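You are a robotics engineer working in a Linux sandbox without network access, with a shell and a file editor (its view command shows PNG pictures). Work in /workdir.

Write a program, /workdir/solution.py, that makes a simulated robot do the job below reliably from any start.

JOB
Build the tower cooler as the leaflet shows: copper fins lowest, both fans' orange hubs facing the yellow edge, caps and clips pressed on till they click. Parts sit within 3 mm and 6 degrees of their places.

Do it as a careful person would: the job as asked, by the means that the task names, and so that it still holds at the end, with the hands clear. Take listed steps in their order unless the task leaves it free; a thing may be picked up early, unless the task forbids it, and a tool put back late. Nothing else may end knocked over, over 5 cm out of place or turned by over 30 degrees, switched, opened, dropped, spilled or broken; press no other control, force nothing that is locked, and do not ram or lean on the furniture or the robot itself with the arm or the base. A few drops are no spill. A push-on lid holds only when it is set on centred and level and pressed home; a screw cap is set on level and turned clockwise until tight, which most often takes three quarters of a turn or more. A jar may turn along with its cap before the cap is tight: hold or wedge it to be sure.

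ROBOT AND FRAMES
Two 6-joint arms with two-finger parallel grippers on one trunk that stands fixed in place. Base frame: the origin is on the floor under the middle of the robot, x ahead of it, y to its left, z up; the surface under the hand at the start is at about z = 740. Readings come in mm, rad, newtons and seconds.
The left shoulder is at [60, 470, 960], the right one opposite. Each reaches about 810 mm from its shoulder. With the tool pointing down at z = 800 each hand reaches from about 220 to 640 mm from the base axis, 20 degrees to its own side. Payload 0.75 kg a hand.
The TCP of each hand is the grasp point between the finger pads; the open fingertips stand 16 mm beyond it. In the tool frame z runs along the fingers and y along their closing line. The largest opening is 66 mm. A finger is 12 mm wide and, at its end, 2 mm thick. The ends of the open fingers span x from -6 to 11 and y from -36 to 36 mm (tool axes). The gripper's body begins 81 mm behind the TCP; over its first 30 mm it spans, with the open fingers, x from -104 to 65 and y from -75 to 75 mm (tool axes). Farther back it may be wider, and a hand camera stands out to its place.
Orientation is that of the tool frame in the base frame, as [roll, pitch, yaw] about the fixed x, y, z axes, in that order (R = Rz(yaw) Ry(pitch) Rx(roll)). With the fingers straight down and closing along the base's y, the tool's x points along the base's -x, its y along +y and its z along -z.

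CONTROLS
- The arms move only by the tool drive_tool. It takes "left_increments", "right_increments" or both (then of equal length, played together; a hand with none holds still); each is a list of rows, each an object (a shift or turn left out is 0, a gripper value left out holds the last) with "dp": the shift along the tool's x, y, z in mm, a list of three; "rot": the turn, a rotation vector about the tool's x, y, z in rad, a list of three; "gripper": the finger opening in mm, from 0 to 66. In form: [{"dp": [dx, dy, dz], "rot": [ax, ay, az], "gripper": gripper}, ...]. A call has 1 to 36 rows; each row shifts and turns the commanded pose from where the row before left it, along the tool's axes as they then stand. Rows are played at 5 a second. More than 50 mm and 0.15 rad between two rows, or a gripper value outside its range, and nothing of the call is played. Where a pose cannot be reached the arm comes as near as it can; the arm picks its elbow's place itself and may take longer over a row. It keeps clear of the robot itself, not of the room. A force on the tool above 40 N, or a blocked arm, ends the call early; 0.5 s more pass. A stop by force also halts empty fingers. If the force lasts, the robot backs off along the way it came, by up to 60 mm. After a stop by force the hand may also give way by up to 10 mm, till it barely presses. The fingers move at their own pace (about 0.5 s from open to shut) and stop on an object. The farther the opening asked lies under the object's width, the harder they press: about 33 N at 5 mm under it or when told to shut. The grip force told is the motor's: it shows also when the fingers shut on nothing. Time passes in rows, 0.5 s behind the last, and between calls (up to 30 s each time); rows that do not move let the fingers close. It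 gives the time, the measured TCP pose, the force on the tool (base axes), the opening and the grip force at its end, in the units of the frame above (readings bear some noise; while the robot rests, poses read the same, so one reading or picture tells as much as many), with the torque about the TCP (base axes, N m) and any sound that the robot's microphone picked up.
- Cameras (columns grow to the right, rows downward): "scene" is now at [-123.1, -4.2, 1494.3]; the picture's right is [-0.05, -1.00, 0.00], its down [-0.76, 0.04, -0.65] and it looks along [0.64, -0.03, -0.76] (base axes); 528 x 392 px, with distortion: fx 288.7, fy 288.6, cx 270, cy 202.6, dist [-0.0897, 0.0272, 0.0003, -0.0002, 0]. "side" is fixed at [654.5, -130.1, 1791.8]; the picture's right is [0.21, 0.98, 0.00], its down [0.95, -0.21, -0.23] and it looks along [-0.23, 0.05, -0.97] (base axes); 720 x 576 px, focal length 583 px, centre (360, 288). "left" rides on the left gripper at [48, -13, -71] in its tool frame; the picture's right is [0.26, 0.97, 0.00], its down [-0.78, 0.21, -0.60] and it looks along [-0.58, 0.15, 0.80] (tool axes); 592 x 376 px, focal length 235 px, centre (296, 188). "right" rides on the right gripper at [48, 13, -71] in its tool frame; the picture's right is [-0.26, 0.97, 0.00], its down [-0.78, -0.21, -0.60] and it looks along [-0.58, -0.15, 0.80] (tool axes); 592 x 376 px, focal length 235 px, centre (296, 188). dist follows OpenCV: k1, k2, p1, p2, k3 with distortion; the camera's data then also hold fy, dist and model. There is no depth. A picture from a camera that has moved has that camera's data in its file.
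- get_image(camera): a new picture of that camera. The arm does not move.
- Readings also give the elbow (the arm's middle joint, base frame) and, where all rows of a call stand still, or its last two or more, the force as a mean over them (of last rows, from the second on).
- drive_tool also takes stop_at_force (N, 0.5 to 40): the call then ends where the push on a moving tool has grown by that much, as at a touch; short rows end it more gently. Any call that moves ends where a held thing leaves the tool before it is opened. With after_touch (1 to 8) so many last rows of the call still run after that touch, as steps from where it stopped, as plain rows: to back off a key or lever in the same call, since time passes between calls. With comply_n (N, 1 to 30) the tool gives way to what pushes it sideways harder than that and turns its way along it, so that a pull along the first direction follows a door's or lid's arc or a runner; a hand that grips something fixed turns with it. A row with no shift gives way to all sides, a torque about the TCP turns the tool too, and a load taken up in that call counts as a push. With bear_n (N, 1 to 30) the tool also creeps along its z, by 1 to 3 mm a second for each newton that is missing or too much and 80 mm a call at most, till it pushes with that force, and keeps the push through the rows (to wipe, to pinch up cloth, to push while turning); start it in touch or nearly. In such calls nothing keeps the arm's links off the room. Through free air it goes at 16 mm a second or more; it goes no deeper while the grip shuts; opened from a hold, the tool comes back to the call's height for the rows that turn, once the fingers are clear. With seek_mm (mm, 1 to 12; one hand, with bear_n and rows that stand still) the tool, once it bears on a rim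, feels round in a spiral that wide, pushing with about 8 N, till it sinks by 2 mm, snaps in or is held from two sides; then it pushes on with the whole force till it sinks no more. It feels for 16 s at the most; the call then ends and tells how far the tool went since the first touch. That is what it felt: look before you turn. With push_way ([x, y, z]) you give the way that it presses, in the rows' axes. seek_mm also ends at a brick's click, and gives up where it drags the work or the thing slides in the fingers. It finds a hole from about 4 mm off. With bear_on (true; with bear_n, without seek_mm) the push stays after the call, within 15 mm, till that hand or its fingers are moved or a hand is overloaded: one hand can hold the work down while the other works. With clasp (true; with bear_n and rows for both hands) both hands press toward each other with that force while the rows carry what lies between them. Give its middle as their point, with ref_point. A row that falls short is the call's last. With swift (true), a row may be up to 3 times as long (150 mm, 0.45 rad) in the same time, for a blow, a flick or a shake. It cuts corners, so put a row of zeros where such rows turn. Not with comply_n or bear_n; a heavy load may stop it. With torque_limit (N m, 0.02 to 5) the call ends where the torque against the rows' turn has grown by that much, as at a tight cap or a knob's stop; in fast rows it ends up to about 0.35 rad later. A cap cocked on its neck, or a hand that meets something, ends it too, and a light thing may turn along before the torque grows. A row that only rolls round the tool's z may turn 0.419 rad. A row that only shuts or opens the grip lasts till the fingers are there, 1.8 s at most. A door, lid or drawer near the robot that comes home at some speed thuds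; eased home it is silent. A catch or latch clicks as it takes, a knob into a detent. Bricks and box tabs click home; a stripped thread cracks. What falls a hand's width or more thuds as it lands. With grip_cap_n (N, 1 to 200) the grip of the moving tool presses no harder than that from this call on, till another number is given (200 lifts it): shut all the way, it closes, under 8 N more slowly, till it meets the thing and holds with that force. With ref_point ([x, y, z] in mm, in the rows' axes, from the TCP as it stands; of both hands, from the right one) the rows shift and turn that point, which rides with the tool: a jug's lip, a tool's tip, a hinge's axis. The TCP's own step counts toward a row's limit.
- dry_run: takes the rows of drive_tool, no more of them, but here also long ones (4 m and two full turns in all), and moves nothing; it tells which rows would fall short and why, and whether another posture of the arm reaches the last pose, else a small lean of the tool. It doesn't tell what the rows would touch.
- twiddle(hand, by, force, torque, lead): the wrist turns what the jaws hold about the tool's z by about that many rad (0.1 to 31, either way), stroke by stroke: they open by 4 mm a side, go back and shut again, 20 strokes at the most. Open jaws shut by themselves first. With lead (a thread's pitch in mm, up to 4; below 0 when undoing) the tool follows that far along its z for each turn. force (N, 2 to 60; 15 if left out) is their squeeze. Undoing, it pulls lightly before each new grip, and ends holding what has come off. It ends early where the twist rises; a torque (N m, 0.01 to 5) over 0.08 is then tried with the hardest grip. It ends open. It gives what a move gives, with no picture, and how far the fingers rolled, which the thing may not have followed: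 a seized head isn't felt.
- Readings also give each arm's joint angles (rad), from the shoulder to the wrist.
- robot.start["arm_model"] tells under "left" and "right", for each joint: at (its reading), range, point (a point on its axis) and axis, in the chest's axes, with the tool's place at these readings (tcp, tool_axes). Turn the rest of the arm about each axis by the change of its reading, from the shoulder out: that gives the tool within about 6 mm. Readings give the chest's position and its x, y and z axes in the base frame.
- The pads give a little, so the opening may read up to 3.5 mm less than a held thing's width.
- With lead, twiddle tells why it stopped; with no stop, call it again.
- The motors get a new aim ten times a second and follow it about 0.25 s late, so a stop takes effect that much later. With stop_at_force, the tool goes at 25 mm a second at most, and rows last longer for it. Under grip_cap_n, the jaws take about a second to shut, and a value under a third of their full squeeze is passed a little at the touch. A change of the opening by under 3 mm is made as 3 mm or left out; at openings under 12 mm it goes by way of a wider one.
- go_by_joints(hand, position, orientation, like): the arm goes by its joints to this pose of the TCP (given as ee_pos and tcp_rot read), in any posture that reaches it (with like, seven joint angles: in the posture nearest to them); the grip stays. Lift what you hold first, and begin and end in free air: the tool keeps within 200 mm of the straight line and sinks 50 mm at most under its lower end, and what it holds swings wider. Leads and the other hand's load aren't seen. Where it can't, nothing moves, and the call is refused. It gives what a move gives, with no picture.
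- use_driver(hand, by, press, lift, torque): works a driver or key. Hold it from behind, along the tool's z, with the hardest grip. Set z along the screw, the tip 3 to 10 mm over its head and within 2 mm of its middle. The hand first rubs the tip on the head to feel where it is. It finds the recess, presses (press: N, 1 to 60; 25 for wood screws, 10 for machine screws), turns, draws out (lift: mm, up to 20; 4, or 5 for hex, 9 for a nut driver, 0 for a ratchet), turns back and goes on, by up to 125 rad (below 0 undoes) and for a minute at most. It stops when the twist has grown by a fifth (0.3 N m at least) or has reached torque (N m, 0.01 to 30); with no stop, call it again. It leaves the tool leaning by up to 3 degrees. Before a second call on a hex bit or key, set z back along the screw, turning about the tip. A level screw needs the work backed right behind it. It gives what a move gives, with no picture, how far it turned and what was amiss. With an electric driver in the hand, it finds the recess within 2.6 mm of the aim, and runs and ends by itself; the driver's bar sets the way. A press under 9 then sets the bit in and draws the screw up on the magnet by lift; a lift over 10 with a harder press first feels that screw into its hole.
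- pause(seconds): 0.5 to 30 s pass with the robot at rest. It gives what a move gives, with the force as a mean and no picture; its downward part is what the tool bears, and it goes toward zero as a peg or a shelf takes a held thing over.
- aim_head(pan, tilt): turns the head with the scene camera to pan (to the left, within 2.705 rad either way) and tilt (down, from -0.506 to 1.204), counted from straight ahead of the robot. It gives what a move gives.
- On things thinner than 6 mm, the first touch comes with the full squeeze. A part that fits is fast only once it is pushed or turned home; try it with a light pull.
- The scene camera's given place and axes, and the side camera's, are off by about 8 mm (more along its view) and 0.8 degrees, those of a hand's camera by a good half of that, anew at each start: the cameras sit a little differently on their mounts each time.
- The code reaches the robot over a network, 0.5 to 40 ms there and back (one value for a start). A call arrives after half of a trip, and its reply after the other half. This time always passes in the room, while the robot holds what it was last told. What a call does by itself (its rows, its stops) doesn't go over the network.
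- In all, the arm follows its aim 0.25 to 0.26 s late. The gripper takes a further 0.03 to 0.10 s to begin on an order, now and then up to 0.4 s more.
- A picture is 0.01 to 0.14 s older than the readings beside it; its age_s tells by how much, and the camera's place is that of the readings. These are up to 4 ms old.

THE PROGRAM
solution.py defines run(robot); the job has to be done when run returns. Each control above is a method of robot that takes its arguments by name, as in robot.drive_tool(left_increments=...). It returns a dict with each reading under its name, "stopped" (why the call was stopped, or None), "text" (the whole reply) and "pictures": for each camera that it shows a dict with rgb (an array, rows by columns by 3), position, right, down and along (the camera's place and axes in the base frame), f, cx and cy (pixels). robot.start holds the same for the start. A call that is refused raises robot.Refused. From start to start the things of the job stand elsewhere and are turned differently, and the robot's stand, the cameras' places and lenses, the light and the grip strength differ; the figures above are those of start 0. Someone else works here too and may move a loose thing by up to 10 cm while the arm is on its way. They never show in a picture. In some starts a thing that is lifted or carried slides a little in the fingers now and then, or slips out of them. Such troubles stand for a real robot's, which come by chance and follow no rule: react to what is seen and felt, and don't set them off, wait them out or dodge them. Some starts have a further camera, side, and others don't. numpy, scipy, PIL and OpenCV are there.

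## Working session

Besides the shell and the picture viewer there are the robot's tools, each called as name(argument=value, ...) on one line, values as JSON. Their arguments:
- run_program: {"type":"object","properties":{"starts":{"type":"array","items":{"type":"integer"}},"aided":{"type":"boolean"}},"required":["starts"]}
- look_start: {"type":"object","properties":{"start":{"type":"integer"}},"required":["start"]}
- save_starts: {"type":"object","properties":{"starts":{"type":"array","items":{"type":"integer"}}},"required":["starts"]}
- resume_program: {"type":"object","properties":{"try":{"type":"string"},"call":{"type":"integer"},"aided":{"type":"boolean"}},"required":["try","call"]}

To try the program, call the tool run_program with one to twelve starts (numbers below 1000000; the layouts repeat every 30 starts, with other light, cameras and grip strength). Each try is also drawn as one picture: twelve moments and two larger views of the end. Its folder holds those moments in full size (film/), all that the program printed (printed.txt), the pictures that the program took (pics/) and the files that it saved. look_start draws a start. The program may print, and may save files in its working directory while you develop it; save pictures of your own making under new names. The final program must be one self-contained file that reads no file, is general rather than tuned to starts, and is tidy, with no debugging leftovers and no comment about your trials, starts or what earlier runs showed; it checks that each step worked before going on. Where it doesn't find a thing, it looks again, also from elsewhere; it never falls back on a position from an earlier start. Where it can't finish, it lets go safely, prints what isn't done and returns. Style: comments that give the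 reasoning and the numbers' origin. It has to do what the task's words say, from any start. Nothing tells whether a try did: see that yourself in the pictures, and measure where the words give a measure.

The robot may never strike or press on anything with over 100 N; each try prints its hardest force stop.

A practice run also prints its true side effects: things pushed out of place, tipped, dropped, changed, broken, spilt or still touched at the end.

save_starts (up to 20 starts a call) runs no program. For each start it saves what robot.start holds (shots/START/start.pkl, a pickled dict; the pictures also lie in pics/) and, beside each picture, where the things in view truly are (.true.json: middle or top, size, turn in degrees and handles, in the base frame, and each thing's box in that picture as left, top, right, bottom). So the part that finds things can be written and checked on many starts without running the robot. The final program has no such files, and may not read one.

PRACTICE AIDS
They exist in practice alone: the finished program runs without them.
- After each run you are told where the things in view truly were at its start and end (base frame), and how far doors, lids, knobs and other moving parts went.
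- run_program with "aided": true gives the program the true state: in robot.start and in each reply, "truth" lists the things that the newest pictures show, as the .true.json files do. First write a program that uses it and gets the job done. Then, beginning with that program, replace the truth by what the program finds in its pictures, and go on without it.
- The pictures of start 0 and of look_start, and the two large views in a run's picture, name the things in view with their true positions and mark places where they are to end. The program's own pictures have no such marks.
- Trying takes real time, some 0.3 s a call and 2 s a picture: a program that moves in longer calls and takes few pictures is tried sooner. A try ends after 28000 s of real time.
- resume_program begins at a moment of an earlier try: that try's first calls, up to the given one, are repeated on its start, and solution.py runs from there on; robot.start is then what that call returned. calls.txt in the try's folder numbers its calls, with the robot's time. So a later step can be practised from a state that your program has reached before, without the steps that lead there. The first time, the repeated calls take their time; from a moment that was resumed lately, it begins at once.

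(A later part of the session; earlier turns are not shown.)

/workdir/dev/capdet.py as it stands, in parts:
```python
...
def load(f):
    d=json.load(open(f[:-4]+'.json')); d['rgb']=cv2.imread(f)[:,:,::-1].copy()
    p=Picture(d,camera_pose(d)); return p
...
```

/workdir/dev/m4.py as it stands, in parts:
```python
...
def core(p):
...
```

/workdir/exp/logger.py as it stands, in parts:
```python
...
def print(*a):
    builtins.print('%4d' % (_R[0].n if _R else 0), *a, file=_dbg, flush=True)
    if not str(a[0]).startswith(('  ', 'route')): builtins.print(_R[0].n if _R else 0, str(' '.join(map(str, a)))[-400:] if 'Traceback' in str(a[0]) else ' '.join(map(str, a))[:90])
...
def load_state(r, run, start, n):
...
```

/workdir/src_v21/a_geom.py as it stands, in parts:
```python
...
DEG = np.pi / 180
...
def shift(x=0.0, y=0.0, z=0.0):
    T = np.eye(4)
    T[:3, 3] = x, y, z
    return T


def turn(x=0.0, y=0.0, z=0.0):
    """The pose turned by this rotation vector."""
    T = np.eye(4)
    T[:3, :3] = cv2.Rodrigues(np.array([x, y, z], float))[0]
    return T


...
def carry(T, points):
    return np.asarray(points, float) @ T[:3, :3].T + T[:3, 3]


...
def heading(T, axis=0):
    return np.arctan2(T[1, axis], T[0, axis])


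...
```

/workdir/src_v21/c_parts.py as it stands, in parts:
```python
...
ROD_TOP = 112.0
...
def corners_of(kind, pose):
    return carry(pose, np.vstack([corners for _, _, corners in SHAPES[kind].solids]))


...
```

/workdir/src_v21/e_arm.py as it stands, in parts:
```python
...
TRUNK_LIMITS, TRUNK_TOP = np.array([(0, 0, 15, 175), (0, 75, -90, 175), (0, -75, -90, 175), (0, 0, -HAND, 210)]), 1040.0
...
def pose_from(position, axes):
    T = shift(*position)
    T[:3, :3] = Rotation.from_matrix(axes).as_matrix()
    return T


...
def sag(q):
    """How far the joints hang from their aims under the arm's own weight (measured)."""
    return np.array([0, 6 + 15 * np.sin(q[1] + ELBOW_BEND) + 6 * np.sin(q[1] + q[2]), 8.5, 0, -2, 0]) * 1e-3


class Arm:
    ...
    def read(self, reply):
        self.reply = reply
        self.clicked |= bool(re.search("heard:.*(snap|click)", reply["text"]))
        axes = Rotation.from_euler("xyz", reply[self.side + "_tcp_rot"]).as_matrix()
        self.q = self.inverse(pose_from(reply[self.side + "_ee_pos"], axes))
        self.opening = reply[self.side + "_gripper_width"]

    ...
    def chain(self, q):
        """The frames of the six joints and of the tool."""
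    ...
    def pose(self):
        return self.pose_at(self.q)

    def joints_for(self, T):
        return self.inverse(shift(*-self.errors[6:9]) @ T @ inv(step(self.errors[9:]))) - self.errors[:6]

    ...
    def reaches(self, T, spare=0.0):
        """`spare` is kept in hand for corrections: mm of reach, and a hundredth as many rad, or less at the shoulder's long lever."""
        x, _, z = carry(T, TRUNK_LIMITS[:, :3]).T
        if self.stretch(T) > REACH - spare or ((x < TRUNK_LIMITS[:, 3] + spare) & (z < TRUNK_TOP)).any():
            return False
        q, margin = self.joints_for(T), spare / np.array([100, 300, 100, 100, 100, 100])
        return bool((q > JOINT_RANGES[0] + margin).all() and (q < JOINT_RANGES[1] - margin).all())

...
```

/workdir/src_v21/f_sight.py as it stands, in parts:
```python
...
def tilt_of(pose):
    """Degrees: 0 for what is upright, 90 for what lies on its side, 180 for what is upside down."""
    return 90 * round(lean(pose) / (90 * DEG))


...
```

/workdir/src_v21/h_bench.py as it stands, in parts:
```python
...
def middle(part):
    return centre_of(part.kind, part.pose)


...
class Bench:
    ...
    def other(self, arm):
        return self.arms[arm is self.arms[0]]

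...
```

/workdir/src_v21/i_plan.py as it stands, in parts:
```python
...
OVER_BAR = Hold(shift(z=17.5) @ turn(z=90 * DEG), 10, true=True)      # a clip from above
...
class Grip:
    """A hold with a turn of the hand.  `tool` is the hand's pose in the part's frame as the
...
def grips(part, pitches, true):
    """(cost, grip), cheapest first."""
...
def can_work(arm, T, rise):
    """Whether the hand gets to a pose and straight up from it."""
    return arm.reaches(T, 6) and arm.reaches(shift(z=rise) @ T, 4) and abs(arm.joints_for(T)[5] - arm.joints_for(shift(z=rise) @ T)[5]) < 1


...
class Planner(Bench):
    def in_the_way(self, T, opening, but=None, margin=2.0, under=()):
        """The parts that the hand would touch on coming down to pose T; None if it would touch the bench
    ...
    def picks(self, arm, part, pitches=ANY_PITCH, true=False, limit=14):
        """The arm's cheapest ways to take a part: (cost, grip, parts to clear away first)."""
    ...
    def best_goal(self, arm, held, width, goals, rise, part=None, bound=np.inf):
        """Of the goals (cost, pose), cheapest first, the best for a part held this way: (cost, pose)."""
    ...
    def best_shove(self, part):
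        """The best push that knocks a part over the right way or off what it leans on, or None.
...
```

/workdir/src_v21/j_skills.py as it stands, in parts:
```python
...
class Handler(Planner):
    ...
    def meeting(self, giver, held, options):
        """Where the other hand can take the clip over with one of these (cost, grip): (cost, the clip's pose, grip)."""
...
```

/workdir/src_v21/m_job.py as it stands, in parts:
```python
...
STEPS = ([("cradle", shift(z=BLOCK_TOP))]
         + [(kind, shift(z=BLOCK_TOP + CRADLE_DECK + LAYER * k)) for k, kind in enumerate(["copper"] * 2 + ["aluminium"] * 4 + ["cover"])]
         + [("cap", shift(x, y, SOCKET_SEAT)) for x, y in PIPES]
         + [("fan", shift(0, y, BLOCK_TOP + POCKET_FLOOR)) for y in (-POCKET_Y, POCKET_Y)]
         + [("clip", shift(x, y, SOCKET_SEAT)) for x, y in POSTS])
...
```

```bash
cd /workdir && mkdir -p t && cat > t/o1.py <<'EOF'
import glob,os,time
os.chdir('/workdir/t')
src=''.join(open(f).read() for f in sorted(glob.glob('/workdir/src/[a-z]_*.py')))+open('/workdir/exp/logger.py').read()
exec(src)
import builtins; print=builtins.print
b=load_state(None,100,360,639)
for a in b.arms: a.opening=22
clip=[p for p in b.loose+b.lost if p.kind=='clip'][0]
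print(clip in b.loose, middle(clip), heading(clip.pose,1)/DEG, tilt_of(clip.pose), clip.flat, clip.awkward, b.core.pose[:3,3], heading(b.core.pose)/DEG, b.brink)
kind,seat=STEPS[15]
goals=[(0,b.core.pose@seat@turn(z=a*DEG)) for a in (0,180)]; rise=ROD_TOP-seat[2,3]+22
def last_leg(taker):
    options = [(abs(pitch) + b.best_goal(taker, grip.held, OVER_BAR.width, goals, rise, clip)[0], grip)
               for pitch in GENTLE for grip in (Grip(OVER_BAR, flip, pitch * DEG) for flip in (0, np.pi))]
    return sorted((option for option in options if option[0] < np.inf), key=lambda option: option[0])[:3]
onward={g:last_leg(b.other(g)) for g in b.arms}
for g in b.arms:
    print(g.side,'onward',[round(c) for c,_ in onward[g]])
    P=b.picks(g,clip,GENTLE,True); print(' true picks',[(round(c),gr.pitch/DEG,gr.skew/DEG,gr.hold.frame[1,3]) for c,gr,bl in P])
    for c,gr,bl in P: print('  meet',b.meeting(g,gr.held,onward[g])[0])
    P=b.picks(g,clip,limit=60); print(' any picks',len(P),[(round(c),round(gr.pitch/DEG),round(gr.skew/DEG),gr.hold.frame[1,3]) for c,gr,bl in P[:10]])
    for c,gr in grips(clip,GENTLE,True):
        if gr.skew: continue
        T=clip.pose@gr.tool
        if g.reaches(T,0): print('   ',g.side,round(c),round(gr.pitch/DEG),gr.hold.frame[1,3],'reach6',g.reaches(T,6),'r20',g.reaches(T,20),'work',can_work(g,T,25),'way2',b.in_the_way(T,gr.opening,clip),'way5',b.in_the_way(T,gr.opening,clip,5))
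EOF
timeout 200 python t/o1.py 2>&1 | cut -c1-260 | head -70
```

```text
True [288.39  10.09 743.39] -88.7447485817317 90 True False [386.82 -40.46 739.48] -83.07978470292032 388.0
left onward [1, 1, 10]
 true picks []
 any picks 0 []
    left 5 0 -33.0 reach6 True r20 True work True way2 None way5 None
    left 5 0 33.0 reach6 True r20 True work True way2 None way5 None
    left 11 0 -27.0 reach6 True r20 True work True way2 None way5 None
    left 11 0 27.0 reach6 True r20 True work True way2 None way5 None
    left 11 0 -39.0 reach6 True r20 True work True way2 None way5 None
    left 11 0 39.0 reach6 True r20 True work True way2 None way5 None
    left 13 8 -33.0 reach6 True r20 True work True way2 None way5 None
    left 13 8 33.0 reach6 True r20 True work True way2 None way5 None
    left 17 0 -21.0 reach6 True r20 True work True way2 None way5 None
    left 17 0 21.0 reach6 True r20 True work True way2 None way5 None
    left 18 -10 -33.0 reach6 True r20 True work True way2 None way5 None
    left 18 -10 -33.0 reach6 True r20 False work True way2 None way5 None
    left 18 -10 33.0 reach6 True r20 True work True way2 None way5 None
    left 18 -10 33.0 reach6 False r20 False work False way2 None way5 None
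    left 19 8 -27.0 reach6 True r20 True work True way2 None way5 None
    left 19 8 27.0 reach6 True r20 True work True way2 None way5 None
    left 19 8 -39.0 reach6 True r20 True work True way2 None way5 None
    left 19 8 39.0 reach6 True r20 True work True way2 None way5 None
    left 20 15 -33.0 reach6 True r20 True work True way2 None way5 None
    left 20 15 33.0 reach6 True r20 True work True way2 None way5 None
    left 24 -10 -27.0 reach6 True r20 True work True way2 None way5 None
    left 24 -10 -27.0 reach6 True r20 False work True way2 None way5 None
    left 24 -10 27.0 reach6 True r20 True work True way2 None way5 None
    left 24 -10 27.0 reach6 False r20 False work False way2 None way5 None
    left 24 -10 -39.0 reach6 True r20 True work True way2 None way5 None
    left 24 -10 -39.0 reach6 True r20 False work True way2 None way5 None
    left 24 -10 39.0 reach6 True r20 True work True way2 None way5 None
    left 24 -10 39.0 reach6 False r20 False work False way2 None way5 None
    left 25 8 -21.0 reach6 True r20 True work True way2 None way5 None
    left 25 8 21.0 reach6 True r20 True work True way2 None way5 None
    left 26 15 -27.0 reach6 True r20 True work True way2 None way5 None
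    left 26 15 27.0 reach6 True r20 True work True way2 None way5 None
    left 26 15 -39.0 reach6 True r20 True work True way2 None way5 None
    left 26 15 39.0 reach6 True r20 True work True way2 None way5 None
    left 27 22 -33.0 reach6 True r20 False work True way2 None way5 None
    left 27 22 33.0 reach6 True r20 True work True way2 None way5 None
    left 30 -10 -21.0 reach6 True r20 True work True way2 None way5 None
    left 30 -10 -21.0 reach6 True r20 False work True way2 None way5 None
    left 30 -10 21.0 reach6 True r20 True work True way2 None way5 None
    left 30 -10 21.0 reach6 False r20 False work False way2 None way5 None
    left 30 -20 -33.0 reach6 True r20 True work True way2 None way5 None
    left 30 -20 -33.0 reach6 True r20 True work True way2 None way5 None
    left 30 -20 33.0 reach6 True r20 True work True way2 None way5 None
    left 32 15 -21.0 reach6 True r20 True work True way2 None way5 None
    left 32 15 21.0 reach6 True r20 True work True way2 None way5 None
    left 33 22 -27.0 reach6 True r20 False work True way2 None way5 None
    left 33 22 27.0 reach6 True r20 True work True way2 None way5 None
    left 33 22 -39.0 reach6 True r20 False work True way2 None way5 None
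    left 33 22 39.0 reach6 True r20 True work True way2 None way5 None
    left 36 -20 -27.0 reach6 True r20 True work True way2 None way5 None
    left 36 -20 -27.0 reach6 True r20 True work True way2 None way5 None
    left 36 -20 27.0 reach6 True r20 True work True way2 None way5 None
    left 36 -20 -39.0 reach6 True r20 True work True way2 None way5 None
    left 36 -20 -39.0 reach6 True r20 True work True way2 None way5 None
    left 36 -20 39.0 reach6 True r20 False work True way2 None way5 None
    left 39 22 -21.0 reach6 True r20 False work True way2 None way5 None
    left 39 22 21.0 reach6 True r20 True work True way2 None way5 None
    left 42 -20 -21.0 reach6 True r20 True work True way2 None way5 None
    left 42 -20 -21.0 reach6 True r20 True work True way2 None way5 None
    left 42 -20 21.0 reach6 False r20 False work False way2 None way5 None
    left 42 -20 21.0 reach6 True r20 True work True way2 None way5 None
right onward []
 true picks []
 any picks 0 []
    right 5 0 -33.0 reach6 True r20 False work True way2 None way5 None
    right 5 0 -33.0 reach6 True r20 True work True way2 None way5 None
```

```bash
cd /workdir && cat src/g_world.py
```

```text
# ======================================================================================
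# The bench: where the parts lie.  The same sightings teach the arms' errors, because a part
# that lies still has to appear in one place, level, from every posture of both arms.
# ======================================================================================
COUNTS = {"core": 1, "cradle": 1, "cover": 1, "copper": 2, "aluminium": 4, "fan": 2, "clip": 2, "cap": 4}
ERROR_SPREAD = np.array([0.012, 0.012, 0.012, 0.035, 0.03, 0.07, 6, 3, 4, 1, 1, 1, 0.005, 0.005, 0.005])
READING_SPREAD = np.array([0.4, 0.4, 0.4, 0.004, 0.004, 0.004])     # what these errors leave unexplained
HALF_TURN = turn(z=np.pi)


class Sighting:
    def __init__(self, picture, kind, fit, screens=()):
        self.arm, self.q, self.kind, self.share, self.merit = picture.arm, picture.q, kind, fit.share, fit.merit
        self.seen = inv(picture.camera) @ fit.pose
        if kind == "clip":
            self.merit *= socket_match(picture, fit.pose) ** 2
        self.hub = hub_vote(picture, fit.pose, screens) if kind == "fan" else 0.0
        self.misfit = 0.0       # against the other sightings of the part: the sum of six squared deviations
        # Blur makes a part look a little larger or smaller, so its distance is less sure than the fit says.
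        along = np.r_[carry(inv(fit.pose), picture.eye), 0, 0, 0] * 0.012
        self.variance = inv(fit.info + np.diag([1e-4] * 3 + [1.0] * 3)) + np.outer(along, along)

    @property
    def pose(self):
        return self.arm.pose_at(self.q) @ self.arm.mount @ self.seen

    def turn_like(self, pose):
        """All but the core look the same after half a turn, and a cap after any."""
        if self.kind == "cap":
            self.seen = self.seen @ turn(z=heading(pose) - heading(self.pose))
        elif self.kind != "core" and self.pose[:3, 0] @ pose[:3, 0] < 0:
            flip = np.array([-1, -1, 1, -1, -1, 1])
            self.seen, self.hub, self.variance = self.seen @ HALF_TURN, -self.hub, self.variance * np.outer(flip, flip)

    def linearise(self, pose):
        """The miss against this pose, and its change with each of the arm's errors."""
        frames = [shift(*self.arm.errors[6:9]) @ T for T in self.arm.chain(self.q + self.arm.errors[:6])]
        here = frames[-1] @ step(self.arm.errors[9:]) @ self.arm.mount @ self.seen
        axes = np.array([T[:3, k] for T, k in zip(frames, JOINT_AXES)] + list(frames[-1][:3, :3].T))
        pivots = np.array([T[:3, 3] for T in frames[:6] + frames[-1:] * 3])
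        turns = np.c_[np.cross(axes, here[:3, 3] - pivots), axes]
        shifts = np.c_[np.vstack([np.eye(3), axes[6:]]), np.zeros((6, 3))]
        twists = np.vstack([turns[:6], shifts, turns[6:]])
        return offset(pose, here), (twists.reshape(-1, 3) @ pose[:3, :3]).reshape(-1, 6).T


class Stay:
    """A part's time in one place, with the sightings of it there."""

    def __init__(self, kind, pose, sightings=()):
        self.kind, self.pose, self.sightings = kind, pose, list(sightings)
        self.rest = shift(z=TABLE + 3) if kind == "cap" else RESTS[kind][0]     # a pose with its height and tilt
        self.flat = kind not in ("cap", "clip")     # whether those are sure, as it lies on the mat or on its pegs
        self.failed = []                            # the hand's poses, in its frame, that did not take it

    def lay(self, pose, flat, rest=None):
        self.pose, self.rest, self.flat, self.failed = pose, pose if rest is None else rest, flat, []

    def resting(self):
        """The pose, put back to the known height and tilt; one picture tells those too poorly."""
        pose = self.pose @ turn(*np.cross(self.rest[2, :3], self.pose[2, :3]))
        return shift(z=self.rest[2, 3] - pose[2, 3]) @ pose

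    @property
    def evidence(self):
        return sum(s.share - 0.55 for s in self.sightings)

    @property
    def hub(self):
        return sum(s.hub for s in self.sightings)

    @property
    def doubtful(self):
        """It takes two or three sightings to be sure of a part, and a sight of a fan's face."""
        return self.evidence < 0.6 or (self.kind == "fan" and abs(self.hub) < 0.3 and not self.awkward)

    @property
    def sunken(self):
        """Whether it would reach deeper into the bench than a picture errs."""
        return corners_of(self.kind, self.pose)[:, 2].min() < TABLE - 7

    @property
    def awkward(self):
        """Whether it lies so that no grip suits it."""
        return self.kind != "cap" and (lean(self.pose) > 120 * DEG if self.kind == "clip" else lean(self.pose) > 40 * DEG)

    def settle(self):
        """Round the pose off to the way that the part must be lying."""
        if self.hub < 0:
            self.pose = self.pose @ HALF_TURN
        above = self.pose[2, 3] - TABLE
        if self.kind == "cap" and above < 12.5:       # on the mat, or on something 8 mm thick
            self.pose = level(self.pose, TABLE + 8 * (above > 3.8))
        elif self.kind != "cap" and not self.flat:
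            if self.kind == "fan":      # it is the same on each of its edges
                self.pose = max((self.pose @ FAN_FACE @ turn(z=k * np.pi / 2) @ inv(FAN_FACE) for k in range(4)), key=lambda pose: pose[2, 2])
            rests = [on_mat(self.kind, tilt_of(self.pose))] + [lie.rest for lie in lies_of(self.kind) if self.kind != "clip"]
            rests = [rest for rest in rests if (np.abs(self.pose[2] - rest[2]) < (0.05, 0.04, 0.12, 3.5)).all()]
            self.lay(self.pose, bool(rests), *rests[:1])
            self.pose = self.resting()

    def rest_error(self):
        """How far the pose is from lying as expected, in deviations, and the derivative."""
        up = self.pose[2, :3]
        tilt = 0.003 if self.flat or self.kind == "cap" else 0.07 if self.kind == "clip" else 0.3
        spread = np.array([tilt, tilt, tilt, 1.0 if self.flat else 10.0])
        J = np.zeros((4, 6))
        J[:3, 3:], J[3, :3] = np.cross(np.eye(3), up), up
        return (self.pose[2] - self.rest[2]) / spread, J / spread[:, None]


def adjust(arms, stays, rounds=4):
    """Least squares over the stays' poses and the errors of both arms or none; outliers fade out."""
    size = 15 * len(arms) + 6 * len(stays)
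    for _ in range(rounds):
        H, g = np.zeros((size, size)), np.zeros(size)
        for k, arm in enumerate(arms):
            own = np.arange(15 * k, 15 * k + 15)
            H[own, own] += ERROR_SPREAD ** -2
            g[own] += arm.errors / ERROR_SPREAD ** 2
        for k, stay in enumerate(stays):
            own = 15 * len(arms) + np.arange(6 * k, 6 * k + 6)
            miss, J = stay.rest_error()
            H[np.ix_(own, own)] += J.T @ J + 1e-6 * np.eye(6)
            g[own] += J.T @ miss
            for s in stay.sightings:
                s.turn_like(stay.pose)
                miss, J = s.linearise(stay.pose)
                W = inv(s.variance + J[:, 9:] * READING_SPREAD ** 2 @ J[:, 9:].T)
                s.misfit = miss @ W @ miss
                W /= 1 + s.misfit / 10
                J, both = (np.c_[J, -np.eye(6)], np.r_[15 * arms.index(s.arm) + np.arange(15), own]) if arms else (-np.eye(6), own)
                H[np.ix_(both, both)] += J.T @ W @ J
                g[both] += J.T @ W @ miss
        change = -np.linalg.solve(H, g)
        for k, arm in enumerate(arms):
            arm.errors = arm.errors + change[15 * k:15 * k + 15]
        for stay, d in zip(stays, change[15 * len(arms):].reshape(-1, 6)):
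            stay.pose = stay.pose @ step(d)


def consensus(views):
    """The stay on which most views of one part agree, however it may lie.  A view is a list of
    the sightings that one picture allows; its poorer ones count for less."""
    stays, worth = [], {s: s.merit / max(other.merit for other in view) - 0.7 for view in views for s in view}
    for seed in list(worth)[::-1]:
        axis = seed.pose[:3, 2]
        stay = Stay(seed.kind, seed.pose, [max(view, key=lambda s: s.pose[:3, 2] @ axis + worth[s]) for view in views if view])
        stay.lay(stay.pose, False)
        adjust([], [stay])
        stay.sightings = [s for s in stay.sightings if s.misfit < 50]
        adjust([], [stay])
        stays.append(stay)
    return max(stays, key=lambda stay: sum(map(worth.get, stay.sightings)) + 0.1 * stay.evidence - stay.sunken)


def grouped(sightings, gate):
    """Sightings of one kind that agree within gate(kind) become one stay."""
    stays = []
    for s in sorted(sightings, key=lambda s: -s.share):
        pose = s.pose
        if s.kind != "clip":        # along the line of sight to the height at which it should be
            eye, height = (s.arm.pose_at(s.q) @ s.arm.mount)[:3, 3], Stay(s.kind, pose).rest[2, 3]
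            pose = shift(*eye + (pose[:3, 3] - eye) * (height - eye[2]) / (pose[2, 3] - eye[2])) @ turn(z=heading(pose))
        period = 2 * np.pi if s.kind in ("core", "clip") else np.pi
        near = [(norm(stay.pose[:2, 3] - pose[:2, 3]), k) for k, stay in enumerate(stays) if stay.kind == s.kind
                and (s.kind == "cap" or abs(wrap(heading(stay.pose, 1) - heading(pose, 1), period)) < 0.35)]
        if near and min(near)[0] < gate(s.kind):
            stays[min(near)[1]].sightings.append(s)
        else:
            stays.append(Stay(s.kind, pose, [s]))
    return stays


def reconciled(arms, sightings):
    """Before the arms are known, only the parts that exist once can be matched between pictures."""
    sure = [s for s in sightings if s.kind not in ("fan", "cap", "clip")]
    adjust(arms, grouped(sure, lambda kind: 90 if COUNTS[kind] == 1 else 0), 6)
    adjust(arms, grouped(sure, lambda kind: 25))
    stays = grouped(sightings, lambda kind: 11 if kind == "cap" else 15)
    adjust(arms, stays)
    return stays
```

```bash
cd /workdir && sed -n 1,175p src/h_bench.py
```

```text
# Views that cover the bench: (x, y, the way the camera looks).  The second set looks from other
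# sides, for what the first one missed.
VIEWS = [{"right": [(300, -110, 0.2), (420, -110, 0.2), (540, -110, 0.2), (670, -110, 0.2), (670, -380, 0.2), (540, -380, 0.2),
                    (420, -380, 0.2), (300, -380, 0.2), (400, -270, 1.7), (450, -80, 1.7), (520, -380, -1.2)],
          "left": [(300, 170, -0.2), (420, 170, -0.2), (540, 170, -0.2), (620, 60, -0.2), (400, 20, -1.8), (430, 250, 1.0)]},
         {"right": [(x, y, yaw) for y, yaw in ((-480, -1.0), (-330, 1.2), (-180, -0.6), (-30, 1.2)) for x in (290, 430, 570, 690)],
          "left": [(x, y, yaw) for y, yaw in ((300, -1.2), (120, 0.6)) for x in (300, 450, 600)]}]
CELL = BENCH[1, 0] - BENCH[0, 0]
GRID = len(set(BENCH[:, 1])), len(set(BENCH[:, 0]))
NOWHERE = np.zeros(GRID, bool)


def cells(points):
    """Row and column of the bench's grid under each point."""
    index = np.clip(np.rint((points[..., 1::-1] - BENCH[0, 1::-1]) / CELL), 0, np.subtract(GRID, 1)).astype(int)
    return index[..., 0], index[..., 1]


def hull(rows, columns):
    """The grid cells between these."""
    return cv2.fillConvexPoly(np.zeros(GRID, np.uint8), cv2.convexHull(np.c_[columns, rows].astype(np.int32)), 1) > 0


def grown(mask, margin):
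    """The grid cells within this distance of these; a negative margin shrinks them."""
    disc = cv2.getStructuringElement(cv2.MORPH_ELLIPSE, (2 * round(abs(margin) / CELL) + 1,) * 2)
    return (cv2.dilate if margin > 0 else cv2.erode)(mask.astype(np.uint8), disc) > 0


def broad(mask):
    """These grid cells, without the specks and spurs among them."""
    return grown(grown(mask, -8), 8)


def depth_in(mask):
    """For each grid cell, the distance to the nearest one that is not among these."""
    return CELL * cv2.distanceTransform(mask.astype(np.uint8), cv2.DIST_L2, 5)


def footprint(kind, pose, margin=0.0):
    """The grid cells under a part."""
    return grown(hull(*cells(corners_of(kind, pose))), margin)


def middle(part):
    return centre_of(part.kind, part.pose)


def believed(stays):
    """The best attested stays of each kind.  Larger parts go first, and what would stand
    inside one of them is some detail of it."""
    chosen = []
    for kind, count in COUNTS.items():
        taken = np.zeros(GRID, bool)
        for part in chosen:
            if part.kind != "cover" or kind == "fan":
                taken |= footprint(part.kind, part.pose, 20 if kind == "fan" and part.kind in PACKS else 0)
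        candidates = [s for s in stays if s.kind == kind and (kind == "clip" or not taken[cells(middle(s))])]
        chosen += sorted(candidates, key=lambda s: -s.evidence)[:count]
    return chosen


class Bench:
    """The parts that are still loose, the tower, and where the mat is bare."""

    def __init__(self, robot):
        self.arms = [Arm(robot, "left"), Arm(robot, "right")]
        self.loose = []
        self.lost = []                  # parts that are not where they were
        self.stuck = set()              # parts that can be neither lifted nor pushed, until something else has moved
        self.core = None
        self.sited = False              # whether the core stands where it is to be built on
        self.built = []                 # (kind, pose on the core) of what has been put on
        self.tower = SHAPES["core"]
        self.mat = np.zeros(GRID, bool)
        self.props = NOWHERE            # where other things than parts stand on the mat
        self.leeway = np.ones(GRID)     # the distance to those; negative under them
        self.dead_ends = []             # the places at which something seemed to lie that could not be taken

    def other(self, arm):
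        return self.arms[arm is self.arms[0]]

    def shape_of(self, part):
        return self.tower if part is self.core else SHAPES[part.kind]

    def standing(self, but=None):
        return [part for part in self.loose + [self.core] if part not in (None, but)]

    def add_to_tower(self, kind, seat):
        """The more play a part has on the tower, the less its edges say about where the rods are."""
        self.built.append((kind, seat))
        self.tower = Shape().add(self.tower).add(SHAPES[kind], seat, {"cap": 1.0, "cover": 0.5, "cradle": 0.5}.get(kind, 0.1))

    def take_away(self, part):
        """What lay with bare mat all round it leaves bare mat."""
        self.loose.remove(part)
        self.stuck.clear()
        under = footprint(part.kind, part.pose, 12 if part.kind == "fan" else 8)
        around = footprint(part.kind, part.pose, 20) & ~under
        for other in self.standing():
            around &= ~footprint(other.kind, other.pose, 8)
        if around.any() and self.mat[around].mean() > 0.85:
            self.mat |= under & ~self.props

    def lose(self, part):
        """Note that a part has to be looked for; returns the trouble to be raised."""
        if part in self.loose:
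            self.take_away(part)
        self.lost.append(part)
        return Trouble("the %s is not where it was" % part.kind)

    def note_mat(self, picture):
        """Where a picture shows bare mat, but not so far off and so aslant that a pixel spans over 5 mm of it."""
        pixels, sights = picture.project(BENCH + TABLE * UP), picture.eye - BENCH - TABLE * UP
        sharp = norm(sights, axis=1) ** 2 < 5 * picture.focal * sights[:, 2]
        bare = cv2.erode(colours(picture)["mat"].astype(np.uint8), np.ones((2, 2), np.uint8))
        self.mat |= (sharp & picture.shows(pixels) & (picture.at(bare, pixels) > 0)).reshape(GRID)
        self.note_props(self.props & ~broad(self.mat))      # specks of mat may be only mirrored in a cap

    def find_props(self):
        """Whatever covers a wide patch of the mat and is no part is a prop: the packs' tray, a plate with pegs, the leaflet."""
        covered = hull(*np.nonzero(broad(self.mat))) & ~self.mat
        for part in self.standing():
            if part.kind in ("core", "cradle", "cover", "fan"):
                covered &= ~footprint(part.kind, part.pose, 4)
        self.note_props(covered & grown(grown(covered, -16), 24))

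    def note_props(self, props):
        self.props = broad(props)
        inside, outside = depth_in(self.props), np.minimum(depth_in(~self.props), 99)
        self.leeway = gaussian_filter(np.where(self.props, CELL / 2 - inside, outside - CELL / 2), 0.7)

    def leeway_of(self, points):
        """How far these points keep from the props.  The flat ones are 8 mm high, and a grip may be 2 mm too high."""
        low = points[points[:, 2] < TABLE + 6]
        return map_coordinates(self.leeway, (low - BENCH[0]).T[1::-1] / CELL, order=1, mode="nearest").min(initial=99)

    @property
    def brink(self):
        """The x beyond which nothing bounces off the bench if it is dropped: 130 mm behind the mat's front edge."""
        return BENCH[0, 0] + CELL * np.argmax(self.mat.mean(0) > 0.3) + 130

    def look(self, arm):
        picture = arm.look()
        self.note_mat(picture)
        return picture

    def view(self, arm, target, distance, yaw=None):
        """A picture of a place, or None if the arm cannot get one."""
        pose = arm.viewpoint(np.asarray(target, float), distance, yaw)
        if pose is not None and arm.load is None:
            self.other(arm).park()
            arm.travel(pose, grip=0)
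            return arm.look()

    def nearest_arm(self, place):
        return min(self.arms, key=lambda arm: (arm.load is not None, norm(place - arm.shoulder)))

    def closer_views(self, part, k):
        """Two views from either side of a part; the larger k, the more from the side."""
        place = middle(part)
        arm = self.nearest_arm(place)
        if part.kind == "fan" and k and not part.awkward:       # its faces show best at the wide picture's ends
            outward = np.arctan2(*(place - arm.shoulder)[1::-1])
            return [(arm, place + side * (60 + 30 * k) * part.pose[:3, 1], 250, outward + wrap(heading(part.pose) - outward, np.pi)) for side in (-1, 1)]
        yaws = np.array([-1, 1]) * (0.4 + 0.5 * k)
        if part.kind == "cradle" or part.awkward:       # these fill the picture's clear band from top to bottom
            return [(arm, place + np.sign(yaw) * carry(turn(z=yaw), (0, 60, 0)), 270, yaw) for yaw in yaws]
        return [(arm, place + np.sign(yaw) * 50 * part.pose[:3, level_axis(part.pose)], 260, yaw) for yaw in yaws]

    def wide_views(self, views):
        return [(arm, (x, y, TABLE), 370, yaw) for arm in self.arms[::-1] for x, y, yaw in views[arm.side]]

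    # ---- finding everything
    def survey(self):
```

```bash
cd /workdir && sed -n 175,356p src/h_bench.py
```

```text
    def survey(self):
        """Look over the whole bench, and again closely at whatever stays doubtful."""
        pictures, sightings = [], []

        def take(views):
            for picture in filter(None, (self.view(*view) for view in views)):
                pictures.append(copy.copy(picture))     # without the large maps that are made next
                sightings.extend(Sighting(picture, kind, fit) for kind, fit in parts_in(picture))
            return believed(reconciled(self.arms, sightings))

        for views in VIEWS:
            parts = take(self.wide_views(views))
            for k in range(3):
                closer = [view for part in parts if part.doubtful for view in self.closer_views(part, k)]
                parts = take(closer) if closer else parts
            if len(parts) == sum(COUNTS.values()) and not any(part.doubtful for part in parts):
                break
        while pictures:
            picture = pictures.pop()
            picture.camera = picture.arm.pose_at(picture.q) @ picture.arm.mount
            self.note_mat(picture)
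        for part in parts:
            print("   survey", part.kind, part.pose[:3, 3], round(lean(part.pose) / DEG), round(part.evidence, 2), round(part.hub, 2))
            part.settle()
            if part.kind == "cap" and any(p.kind == "cover" and footprint(p.kind, p.pose)[cells(middle(part))] for p in parts):
                part.pose = level(part.pose, TABLE + PLATE)
        # What has not been seen is searched for one by one, beginning in the middle of the bench.
        self.lost = [Stay(kind, shift(450, -100, TABLE)) for kind in COUNTS for _ in range(COUNTS[kind] - sum(p.kind == kind for p in parts))]
        self.core = next(part for part in parts + self.lost if part.kind == "core")
        self.loose = [part for part in parts if part is not self.core]
        self.find_props()

    # ---- finding one part again
    def screens_for(self, part):
        """(shape, pose) of what may hide some of a part."""
        return [(self.shape_of(p), p.pose) for p in self.standing(part) if norm(p.pose[:3, 3] - part.pose[:3, 3]) < 160]

    def unaccounted(self, part, pose):
        """Whether what was seen at this pose can be this part: it is not one that is known, or some detail of one."""
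        place, (apart, clear) = centre_of(part.kind, pose), (8, 3) if part.kind == "cap" else (14, 0)
        if sum(norm(place - other) < 12 for other in self.dead_ends) > 1:
            return False
        return corners_of(part.kind, pose)[:, 2].min() > TABLE - 20 and all(
            norm(middle(p) - place) > apart if p.kind == part.kind else self.shape_of(p).depth(carry(inv(p.pose), place[None]))[0] < -clear
            for p in self.standing(part))

    def borne(self, stay):
        """Whether the bench, a prop or a part is under what was seen.  If not, it may be a drawing in the leaflet."""
        corners = corners_of(stay.kind, stay.pose)
        return corners[:, 2].min() < TABLE + 20 or any(
            self.shape_of(p).depth(carry(inv(p.pose), corners)).max() > -15 for p in self.standing())

    def strays(self, picture, part):
        """Sightings of this part's kind, however it lies, that no known part accounts for."""
        kind, others = part.kind, self.standing(part)
        tower = [(self.tower, self.core.pose)] * (part is not self.core)

        def unknown(fit):
            return self.unaccounted(part, fit.pose)

        if kind == "cap":       # a sighting does not tell its height, so the known caps are blanked out
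            for pose in [p.pose for p in others if p.kind == kind] + [self.core.pose @ seat for k, seat in self.built if k == kind]:
                picture.blind |= picture.outline(SHAPES[kind], pose, 2)
            fits = sorted(caps_in(picture, tower), key=lambda fit: norm((fit.pose - part.pose)[:2, 3]))
            return [Sighting(picture, kind, fit) for fit in fits]
        fits = list(filter(unknown, sighted(picture, kind, lies_of(kind)[0])))
        if not any(fit.share > 0.85 for fit in fits):
            # It may lie on the tower; or against or under something, and have no outline on that side.
            on_tower, blanked = BENCH[norm((BENCH - self.core.pose[:3, 3])[:, :2], axis=1) < 75], copy.copy(picture)
            floor = TABLE + 20 * (kind in PLATES)       # a plate can slide onto the core's base, and under the cradle
            blanked.blind = np.bitwise_or.reduce([picture.blind] + [picture.outline(self.shape_of(p), p.pose, 2, floor * (p is self.core)) for p in others])
            for view, rise, places in ((picture, 0, BENCH), (picture, 40, on_tower), (picture, 100, on_tower), (blanked, 0, BENCH)):
                for lie in lies_of(kind):
                    fits += filter(unknown, sighted(view, kind, lie._replace(rest=shift(z=rise) @ lie.rest), True, places))
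        return [Sighting(picture, kind, fit, tower) for fit in distinct(fits, lambda pose: centre_of(kind, pose))]

    def sight_again(self, picture, part, stay):
        """The sightings of a lost part near where it was last seen: from some sides a clip or a
        cradle looks much the same whichever way up it is."""
        if part.kind == "cap":
            misses = [(norm(picture.project(s.pose[:3, 3]) - picture.project(stay.pose[:3, 3])), s) for s in self.strays(picture, part)]
            return [s for miss, s in sorted(misses, key=lambda item: item[0])[:1] if miss < 25]

        def fit_from(pose, spread):
            starts = [turned(pose, a * DEG, centre) for a in (-6, 0, 6)]
            fit = picture.find(SHAPES[part.kind], starts, 20, spread, screens, 5)
            return picture.fit(SHAPES[part.kind], fit.pose, spread, screens=screens)

        def fit_turned(x, y):
            fit = fit_from(stay.pose @ shift(*centre) @ turn(x * DEG, y * DEG) @ shift(*-centre), (15, 15, 15, 0.15, 0.15, 0.15))
            square = grounded(part.kind, fit.pose)
            if square is not None:      # that is how most things come to rest, so it is believed if it fits about as well
                other = fit_from(square, prior_in(inv(square)[:3, :3], (15, 15, 2, 0.008, 0.008, 0.15)))
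                fit = other if other.share > fit.share - 0.04 else fit
            return fit if convincing(picture, part.kind, fit) and fit.seen > 50 else None

        screens, centre, fits = self.screens_for(stay) if part is not self.core else (), centre_of(part.kind, np.eye(4)), []
        for roll in {"clip": (0, 90, 180, 270), "cradle": (0, 180)}.get(part.kind, (0,)):
            fits += filter(None, [fit_turned(0, roll)])
            if part.kind not in ("core", "clip") and not any(fit.share > 0.85 and fit.seen > 150 for fit in fits):
                # What leans on something may have been taken for upright, or the other way round.
                leaning = filter(None, (fit_turned(x, roll + y) for x, y in ((30, 0), (-30, 0), (0, 30), (0, -30))))
                fits += sorted(leaning, key=lambda fit: fit.merit)[-1:]
        return [Sighting(picture, part.kind, fit, screens) for fit in fits]

    def examine(self, part, views):
        """Whether further views bear out these (lists of sightings) of a lost part; if so it gets its new pose."""
        stay = consensus(views)
        for k in range(3):
            for picture in filter(None, (self.view(*view) for view in self.closer_views(stay, k))):
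                views.append(self.sight_again(picture, part, stay))
                stay = consensus(views)
            print("   examine", part.kind, middle(stay), round(lean(stay.pose) / DEG), [[(round(s.share, 2), s in stay.sightings) for s in v] for v in views], round(stay.hub, 2))
            if len(stay.sightings) <= k + 1:
                return False
            if not stay.doubtful:
                break
        if stay.doubtful or stay.sunken or not self.borne(stay) or not self.unaccounted(part, stay.pose):
            return False
        stay.settle()
        if part.kind == "cap" and norm(middle(stay) - middle(part)) < 12:       # these views do not tell how it lies
            stay.pose = shift(*middle(stay) - middle(part)) @ part.pose
        part.pose, part.flat, part.rest = stay.pose, stay.flat, stay.rest
        return True

    def look_for(self, part, views, tried):
        """Whether one of these views shows a lost part.  No place is tried more than twice."""
        for picture in filter(None, (self.view(*view) for view in views)):
            self.note_mat(picture)
            if part is self.core and self.built:        # its colours are covered up by now
                if self.measure(picture, part, 110, range(-40, 41, 10), least=0.6):
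                    return True
                continue
            for sighting in self.strays(picture, part):
                if sum(norm(centre_of(part.kind, sighting.pose) - place) < 25 for place in tried) < 2:
                    tried.append(centre_of(part.kind, sighting.pose))
                    if self.examine(part, [[sighting] + self.sight_again(picture, part, Stay(part.kind, sighting.pose))]):
                        return True
        return False

    def look_round(self, part, place):
        """Whether slanting views from all round a place, taken together, show a lost part.
        One picture alone seldom tells how something leans."""
        views = [(self.nearest_arm(place), place + side * carry(turn(z=yaw), (0, 130, 0)), 320, yaw) for yaw in (0.8, 0, -0.8) for side in (-1, 1)]
        pictures = list(filter(None, (self.view(*view) for view in views)))
        poses = carved(pictures, part.kind, place, [(self.shape_of(p), p.pose) for p in self.standing()]) if pictures else ()
        options = [[self.sight_again(picture, part, Stay(part.kind, pose)) for picture in pictures] for pose in poses]
        options = [(consensus(views), views) for views in options if any(views)]
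        options.sort(key=lambda option: -sum(s.merit for s in option[0].sightings))
        print("   round", [(middle(stay).round(), round(lean(stay.pose) / DEG), len(stay.sightings), round(stay.evidence, 2)) for stay, _ in options])
        return any(self.examine(part, views) for stay, views in options[:3] if len(stay.sightings) > 1 and self.unaccounted(part, stay.pose))

    def find_again(self, part, everywhere=True):
        """Look for a lost part, first around its last place; whether it was found."""
        last, tried = part.pose[:3, 3] * (1, 1, 0) + TABLE * UP, []
        found = (self.look_for(part, [(self.nearest_arm(last), last, 340, yaw) for yaw in (None, 1.0, -1.0)], tried)
                 or everywhere and (part.kind not in ("core", "cap") and self.look_round(part, last)
                                    or self.look_for(part, [view for views in VIEWS for view in self.wide_views(views)], tried)))
        self.loose += [part] * (found and part is not self.core)
        return found

    # ---- finding one part exactly
    def has_ground(self, cap, pose):
        """Whether a cap could rest at this pose: on the bench, well onto a prop, on a part, or on something beside the mat."""
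        place = centre_of("cap", pose)
        grounds = [self.leeway < -3, *(footprint(p.kind, p.pose) for p in self.standing(cap)), ~grown(self.mat, 12)]
        return place[2] < TABLE + 10 or any(ground[cells(place)] for ground in grounds)

    def measure(self, picture, part, reach, turns=(0,), screens=(), least=0.5):
        """Update a part's pose from a picture, if at least this share of its edges is found."""
        screens = list(screens) + self.screens_for(part)
        if part.kind == "cap":
            fits, least = cap_near(picture, part.pose, reach), 0.33     # shiny as it is, its outline is faint in places
            fit = max(fits, key=lambda fit: fit.share + 0.04 * (fit is fits[0]) + 0.2 * self.has_ground(part, fit.pose))
        else:
            start, spread = part.resting(), (10, 10, 1.5, 0.004, 0.004, 0.1) if part.flat else (10, 10, 2.5, 0.025, 0.025, 0.1)
            fit = picture.find(self.shape_of(part), [turned(start, a * DEG) for a in turns], reach, prior_in(inv(start)[:3, :3], spread), screens)
        print("   measure", part.kind, round(fit.share, 2), round(fit.seen), offset(part.pose, fit.pose) * (1, 1, 1, 57, 57, 57),
              "" if part.kind == "cap" else painted(picture, PAINT[part.kind], fit.pose)[:, 0])
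        if fit.share > least:
            part.pose = fit.pose
        return fit.share > least
```

```bash
cd /workdir && cat > t/o2.py <<'EOF'
import glob,os,time
os.chdir('/workdir/t')
src=''.join(open(f).read() for f in sorted(glob.glob('/workdir/src/[a-z]_*.py')))+open('/workdir/exp/logger.py').read()
exec(src)
import builtins; print=builtins.print
b=load_state(None,100,360,639)
a=b.arms[0]; print(a.errors)
clip=[p for p in b.loose+b.lost if p.kind=='clip'][0]
print(corners_of('clip',clip.pose)[:,2].min(), len(clip.failed))
for F in clip.failed[:2]:
    T=shift(z=25)@F; q=a.joints_for(T)
    print('true',carry(T,TRUNK_LIMITS[:,:3]).round().tolist())
    print('read',carry(a.chain(q)[-1],TRUNK_LIMITS[:,:3]).round().tolist())
    print('cmd ',carry(a.chain(q-sag(q))[-1],TRUNK_LIMITS[:,:3]).round().tolist(), a.chain(q)[2][:3,3])
L=pickle.load(open('/workdir/runs/100_start360/log.pkl','rb'))
for e in L:
    if 570<=e['n']<=585 and 'out of reach' in e['out']['text']:
        o=e['out']; T=pose_from(o['left_ee_pos'],Rotation.from_euler('xyz',o['left_tcp_rot']).as_matrix()); print(e['n'],carry(T,TRUNK_LIMITS[:,:3]).round().tolist())
EOF
timeout 200 python t/o2.py 2>&1 | cut -c1-260 | head -30
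```

```text
[ 0.    0.   -0.   -0.01 -0.03  0.11 -0.93 -0.96 -1.34 -0.38  0.14  0.11  0.    0.    0.  ]
736.7327700323035 0
571 [[285.0, 80.0, 777.0], [311.0, -1.0, 874.0], [195.0, 95.0, 869.0], [220.0, 13.0, 970.0]]
574 [[287.0, 82.0, 778.0], [312.0, -0.0, 874.0], [198.0, 96.0, 870.0], [221.0, 13.0, 970.0]]
576 [[285.0, 79.0, 778.0], [310.0, -3.0, 875.0], [195.0, 94.0, 870.0], [219.0, 10.0, 971.0]]
579 [[287.0, 82.0, 777.0], [313.0, 1.0, 874.0], [198.0, 97.0, 869.0], [223.0, 14.0, 970.0]]
581 [[283.0, 85.0, 780.0], [309.0, 2.0, 876.0], [193.0, 98.0, 873.0], [218.0, 14.0, 973.0]]
583 [[284.0, 82.0, 778.0], [309.0, 0.0, 875.0], [194.0, 97.0, 870.0], [218.0, 14.0, 971.0]]
585 [[286.0, 81.0, 778.0], [311.0, -0.0, 875.0], [196.0, 96.0, 869.0], [220.0, 12.0, 970.0]]
```

```bash
cd /workdir && cat >> t/o2.py <<'EOF'
for a in b.arms: a.opening=0
w=b.best_shove(clip); T=shift(z=25)@w.grip[0]; a=w.arm; q=a.joints_for(T); print(a.side)
for nm,U in (('true',T),('read',a.chain(q)[-1]),('cmd',a.chain(q-sag(q))[-1]),('low',a.chain(a.joints_for(w.grip[0])-sag(q))[-1])): print(nm,carry(U,TRUNK_LIMITS[:,:3]).round().tolist(), carry(U,np.array([(48,-13,-71),(-104,0,-96),(65,0,-96),(-104,75,-96),(-104,-75,-96),(65,75,-96),(65,-75,-96)]))[:,0].round())
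EOF
timeout 200 python t/o2.py 2>&1 | cut -c1-260 | tail -5
```

```text
left
true [[286.0, 75.0, 767.0], [307.0, -9.0, 862.0], [202.0, 97.0, 862.0], [221.0, 12.0, 961.0]] [282. 186. 294. 238. 133. 347. 242.]
read [[286.0, 83.0, 770.0], [311.0, 1.0, 867.0], [196.0, 97.0, 862.0], [220.0, 14.0, 963.0]] [277. 193. 289. 251. 136. 346. 231.]
cmd [[288.0, 77.0, 782.0], [313.0, -3.0, 881.0], [198.0, 93.0, 873.0], [221.0, 12.0, 976.0]] [278. 195. 290. 253. 138. 347. 232.]
low [[288.0, 76.0, 757.0], [313.0, -3.0, 856.0], [198.0, 93.0, 848.0], [221.0, 12.0, 951.0]] [278. 195. 290. 253. 138. 347. 232.]
```

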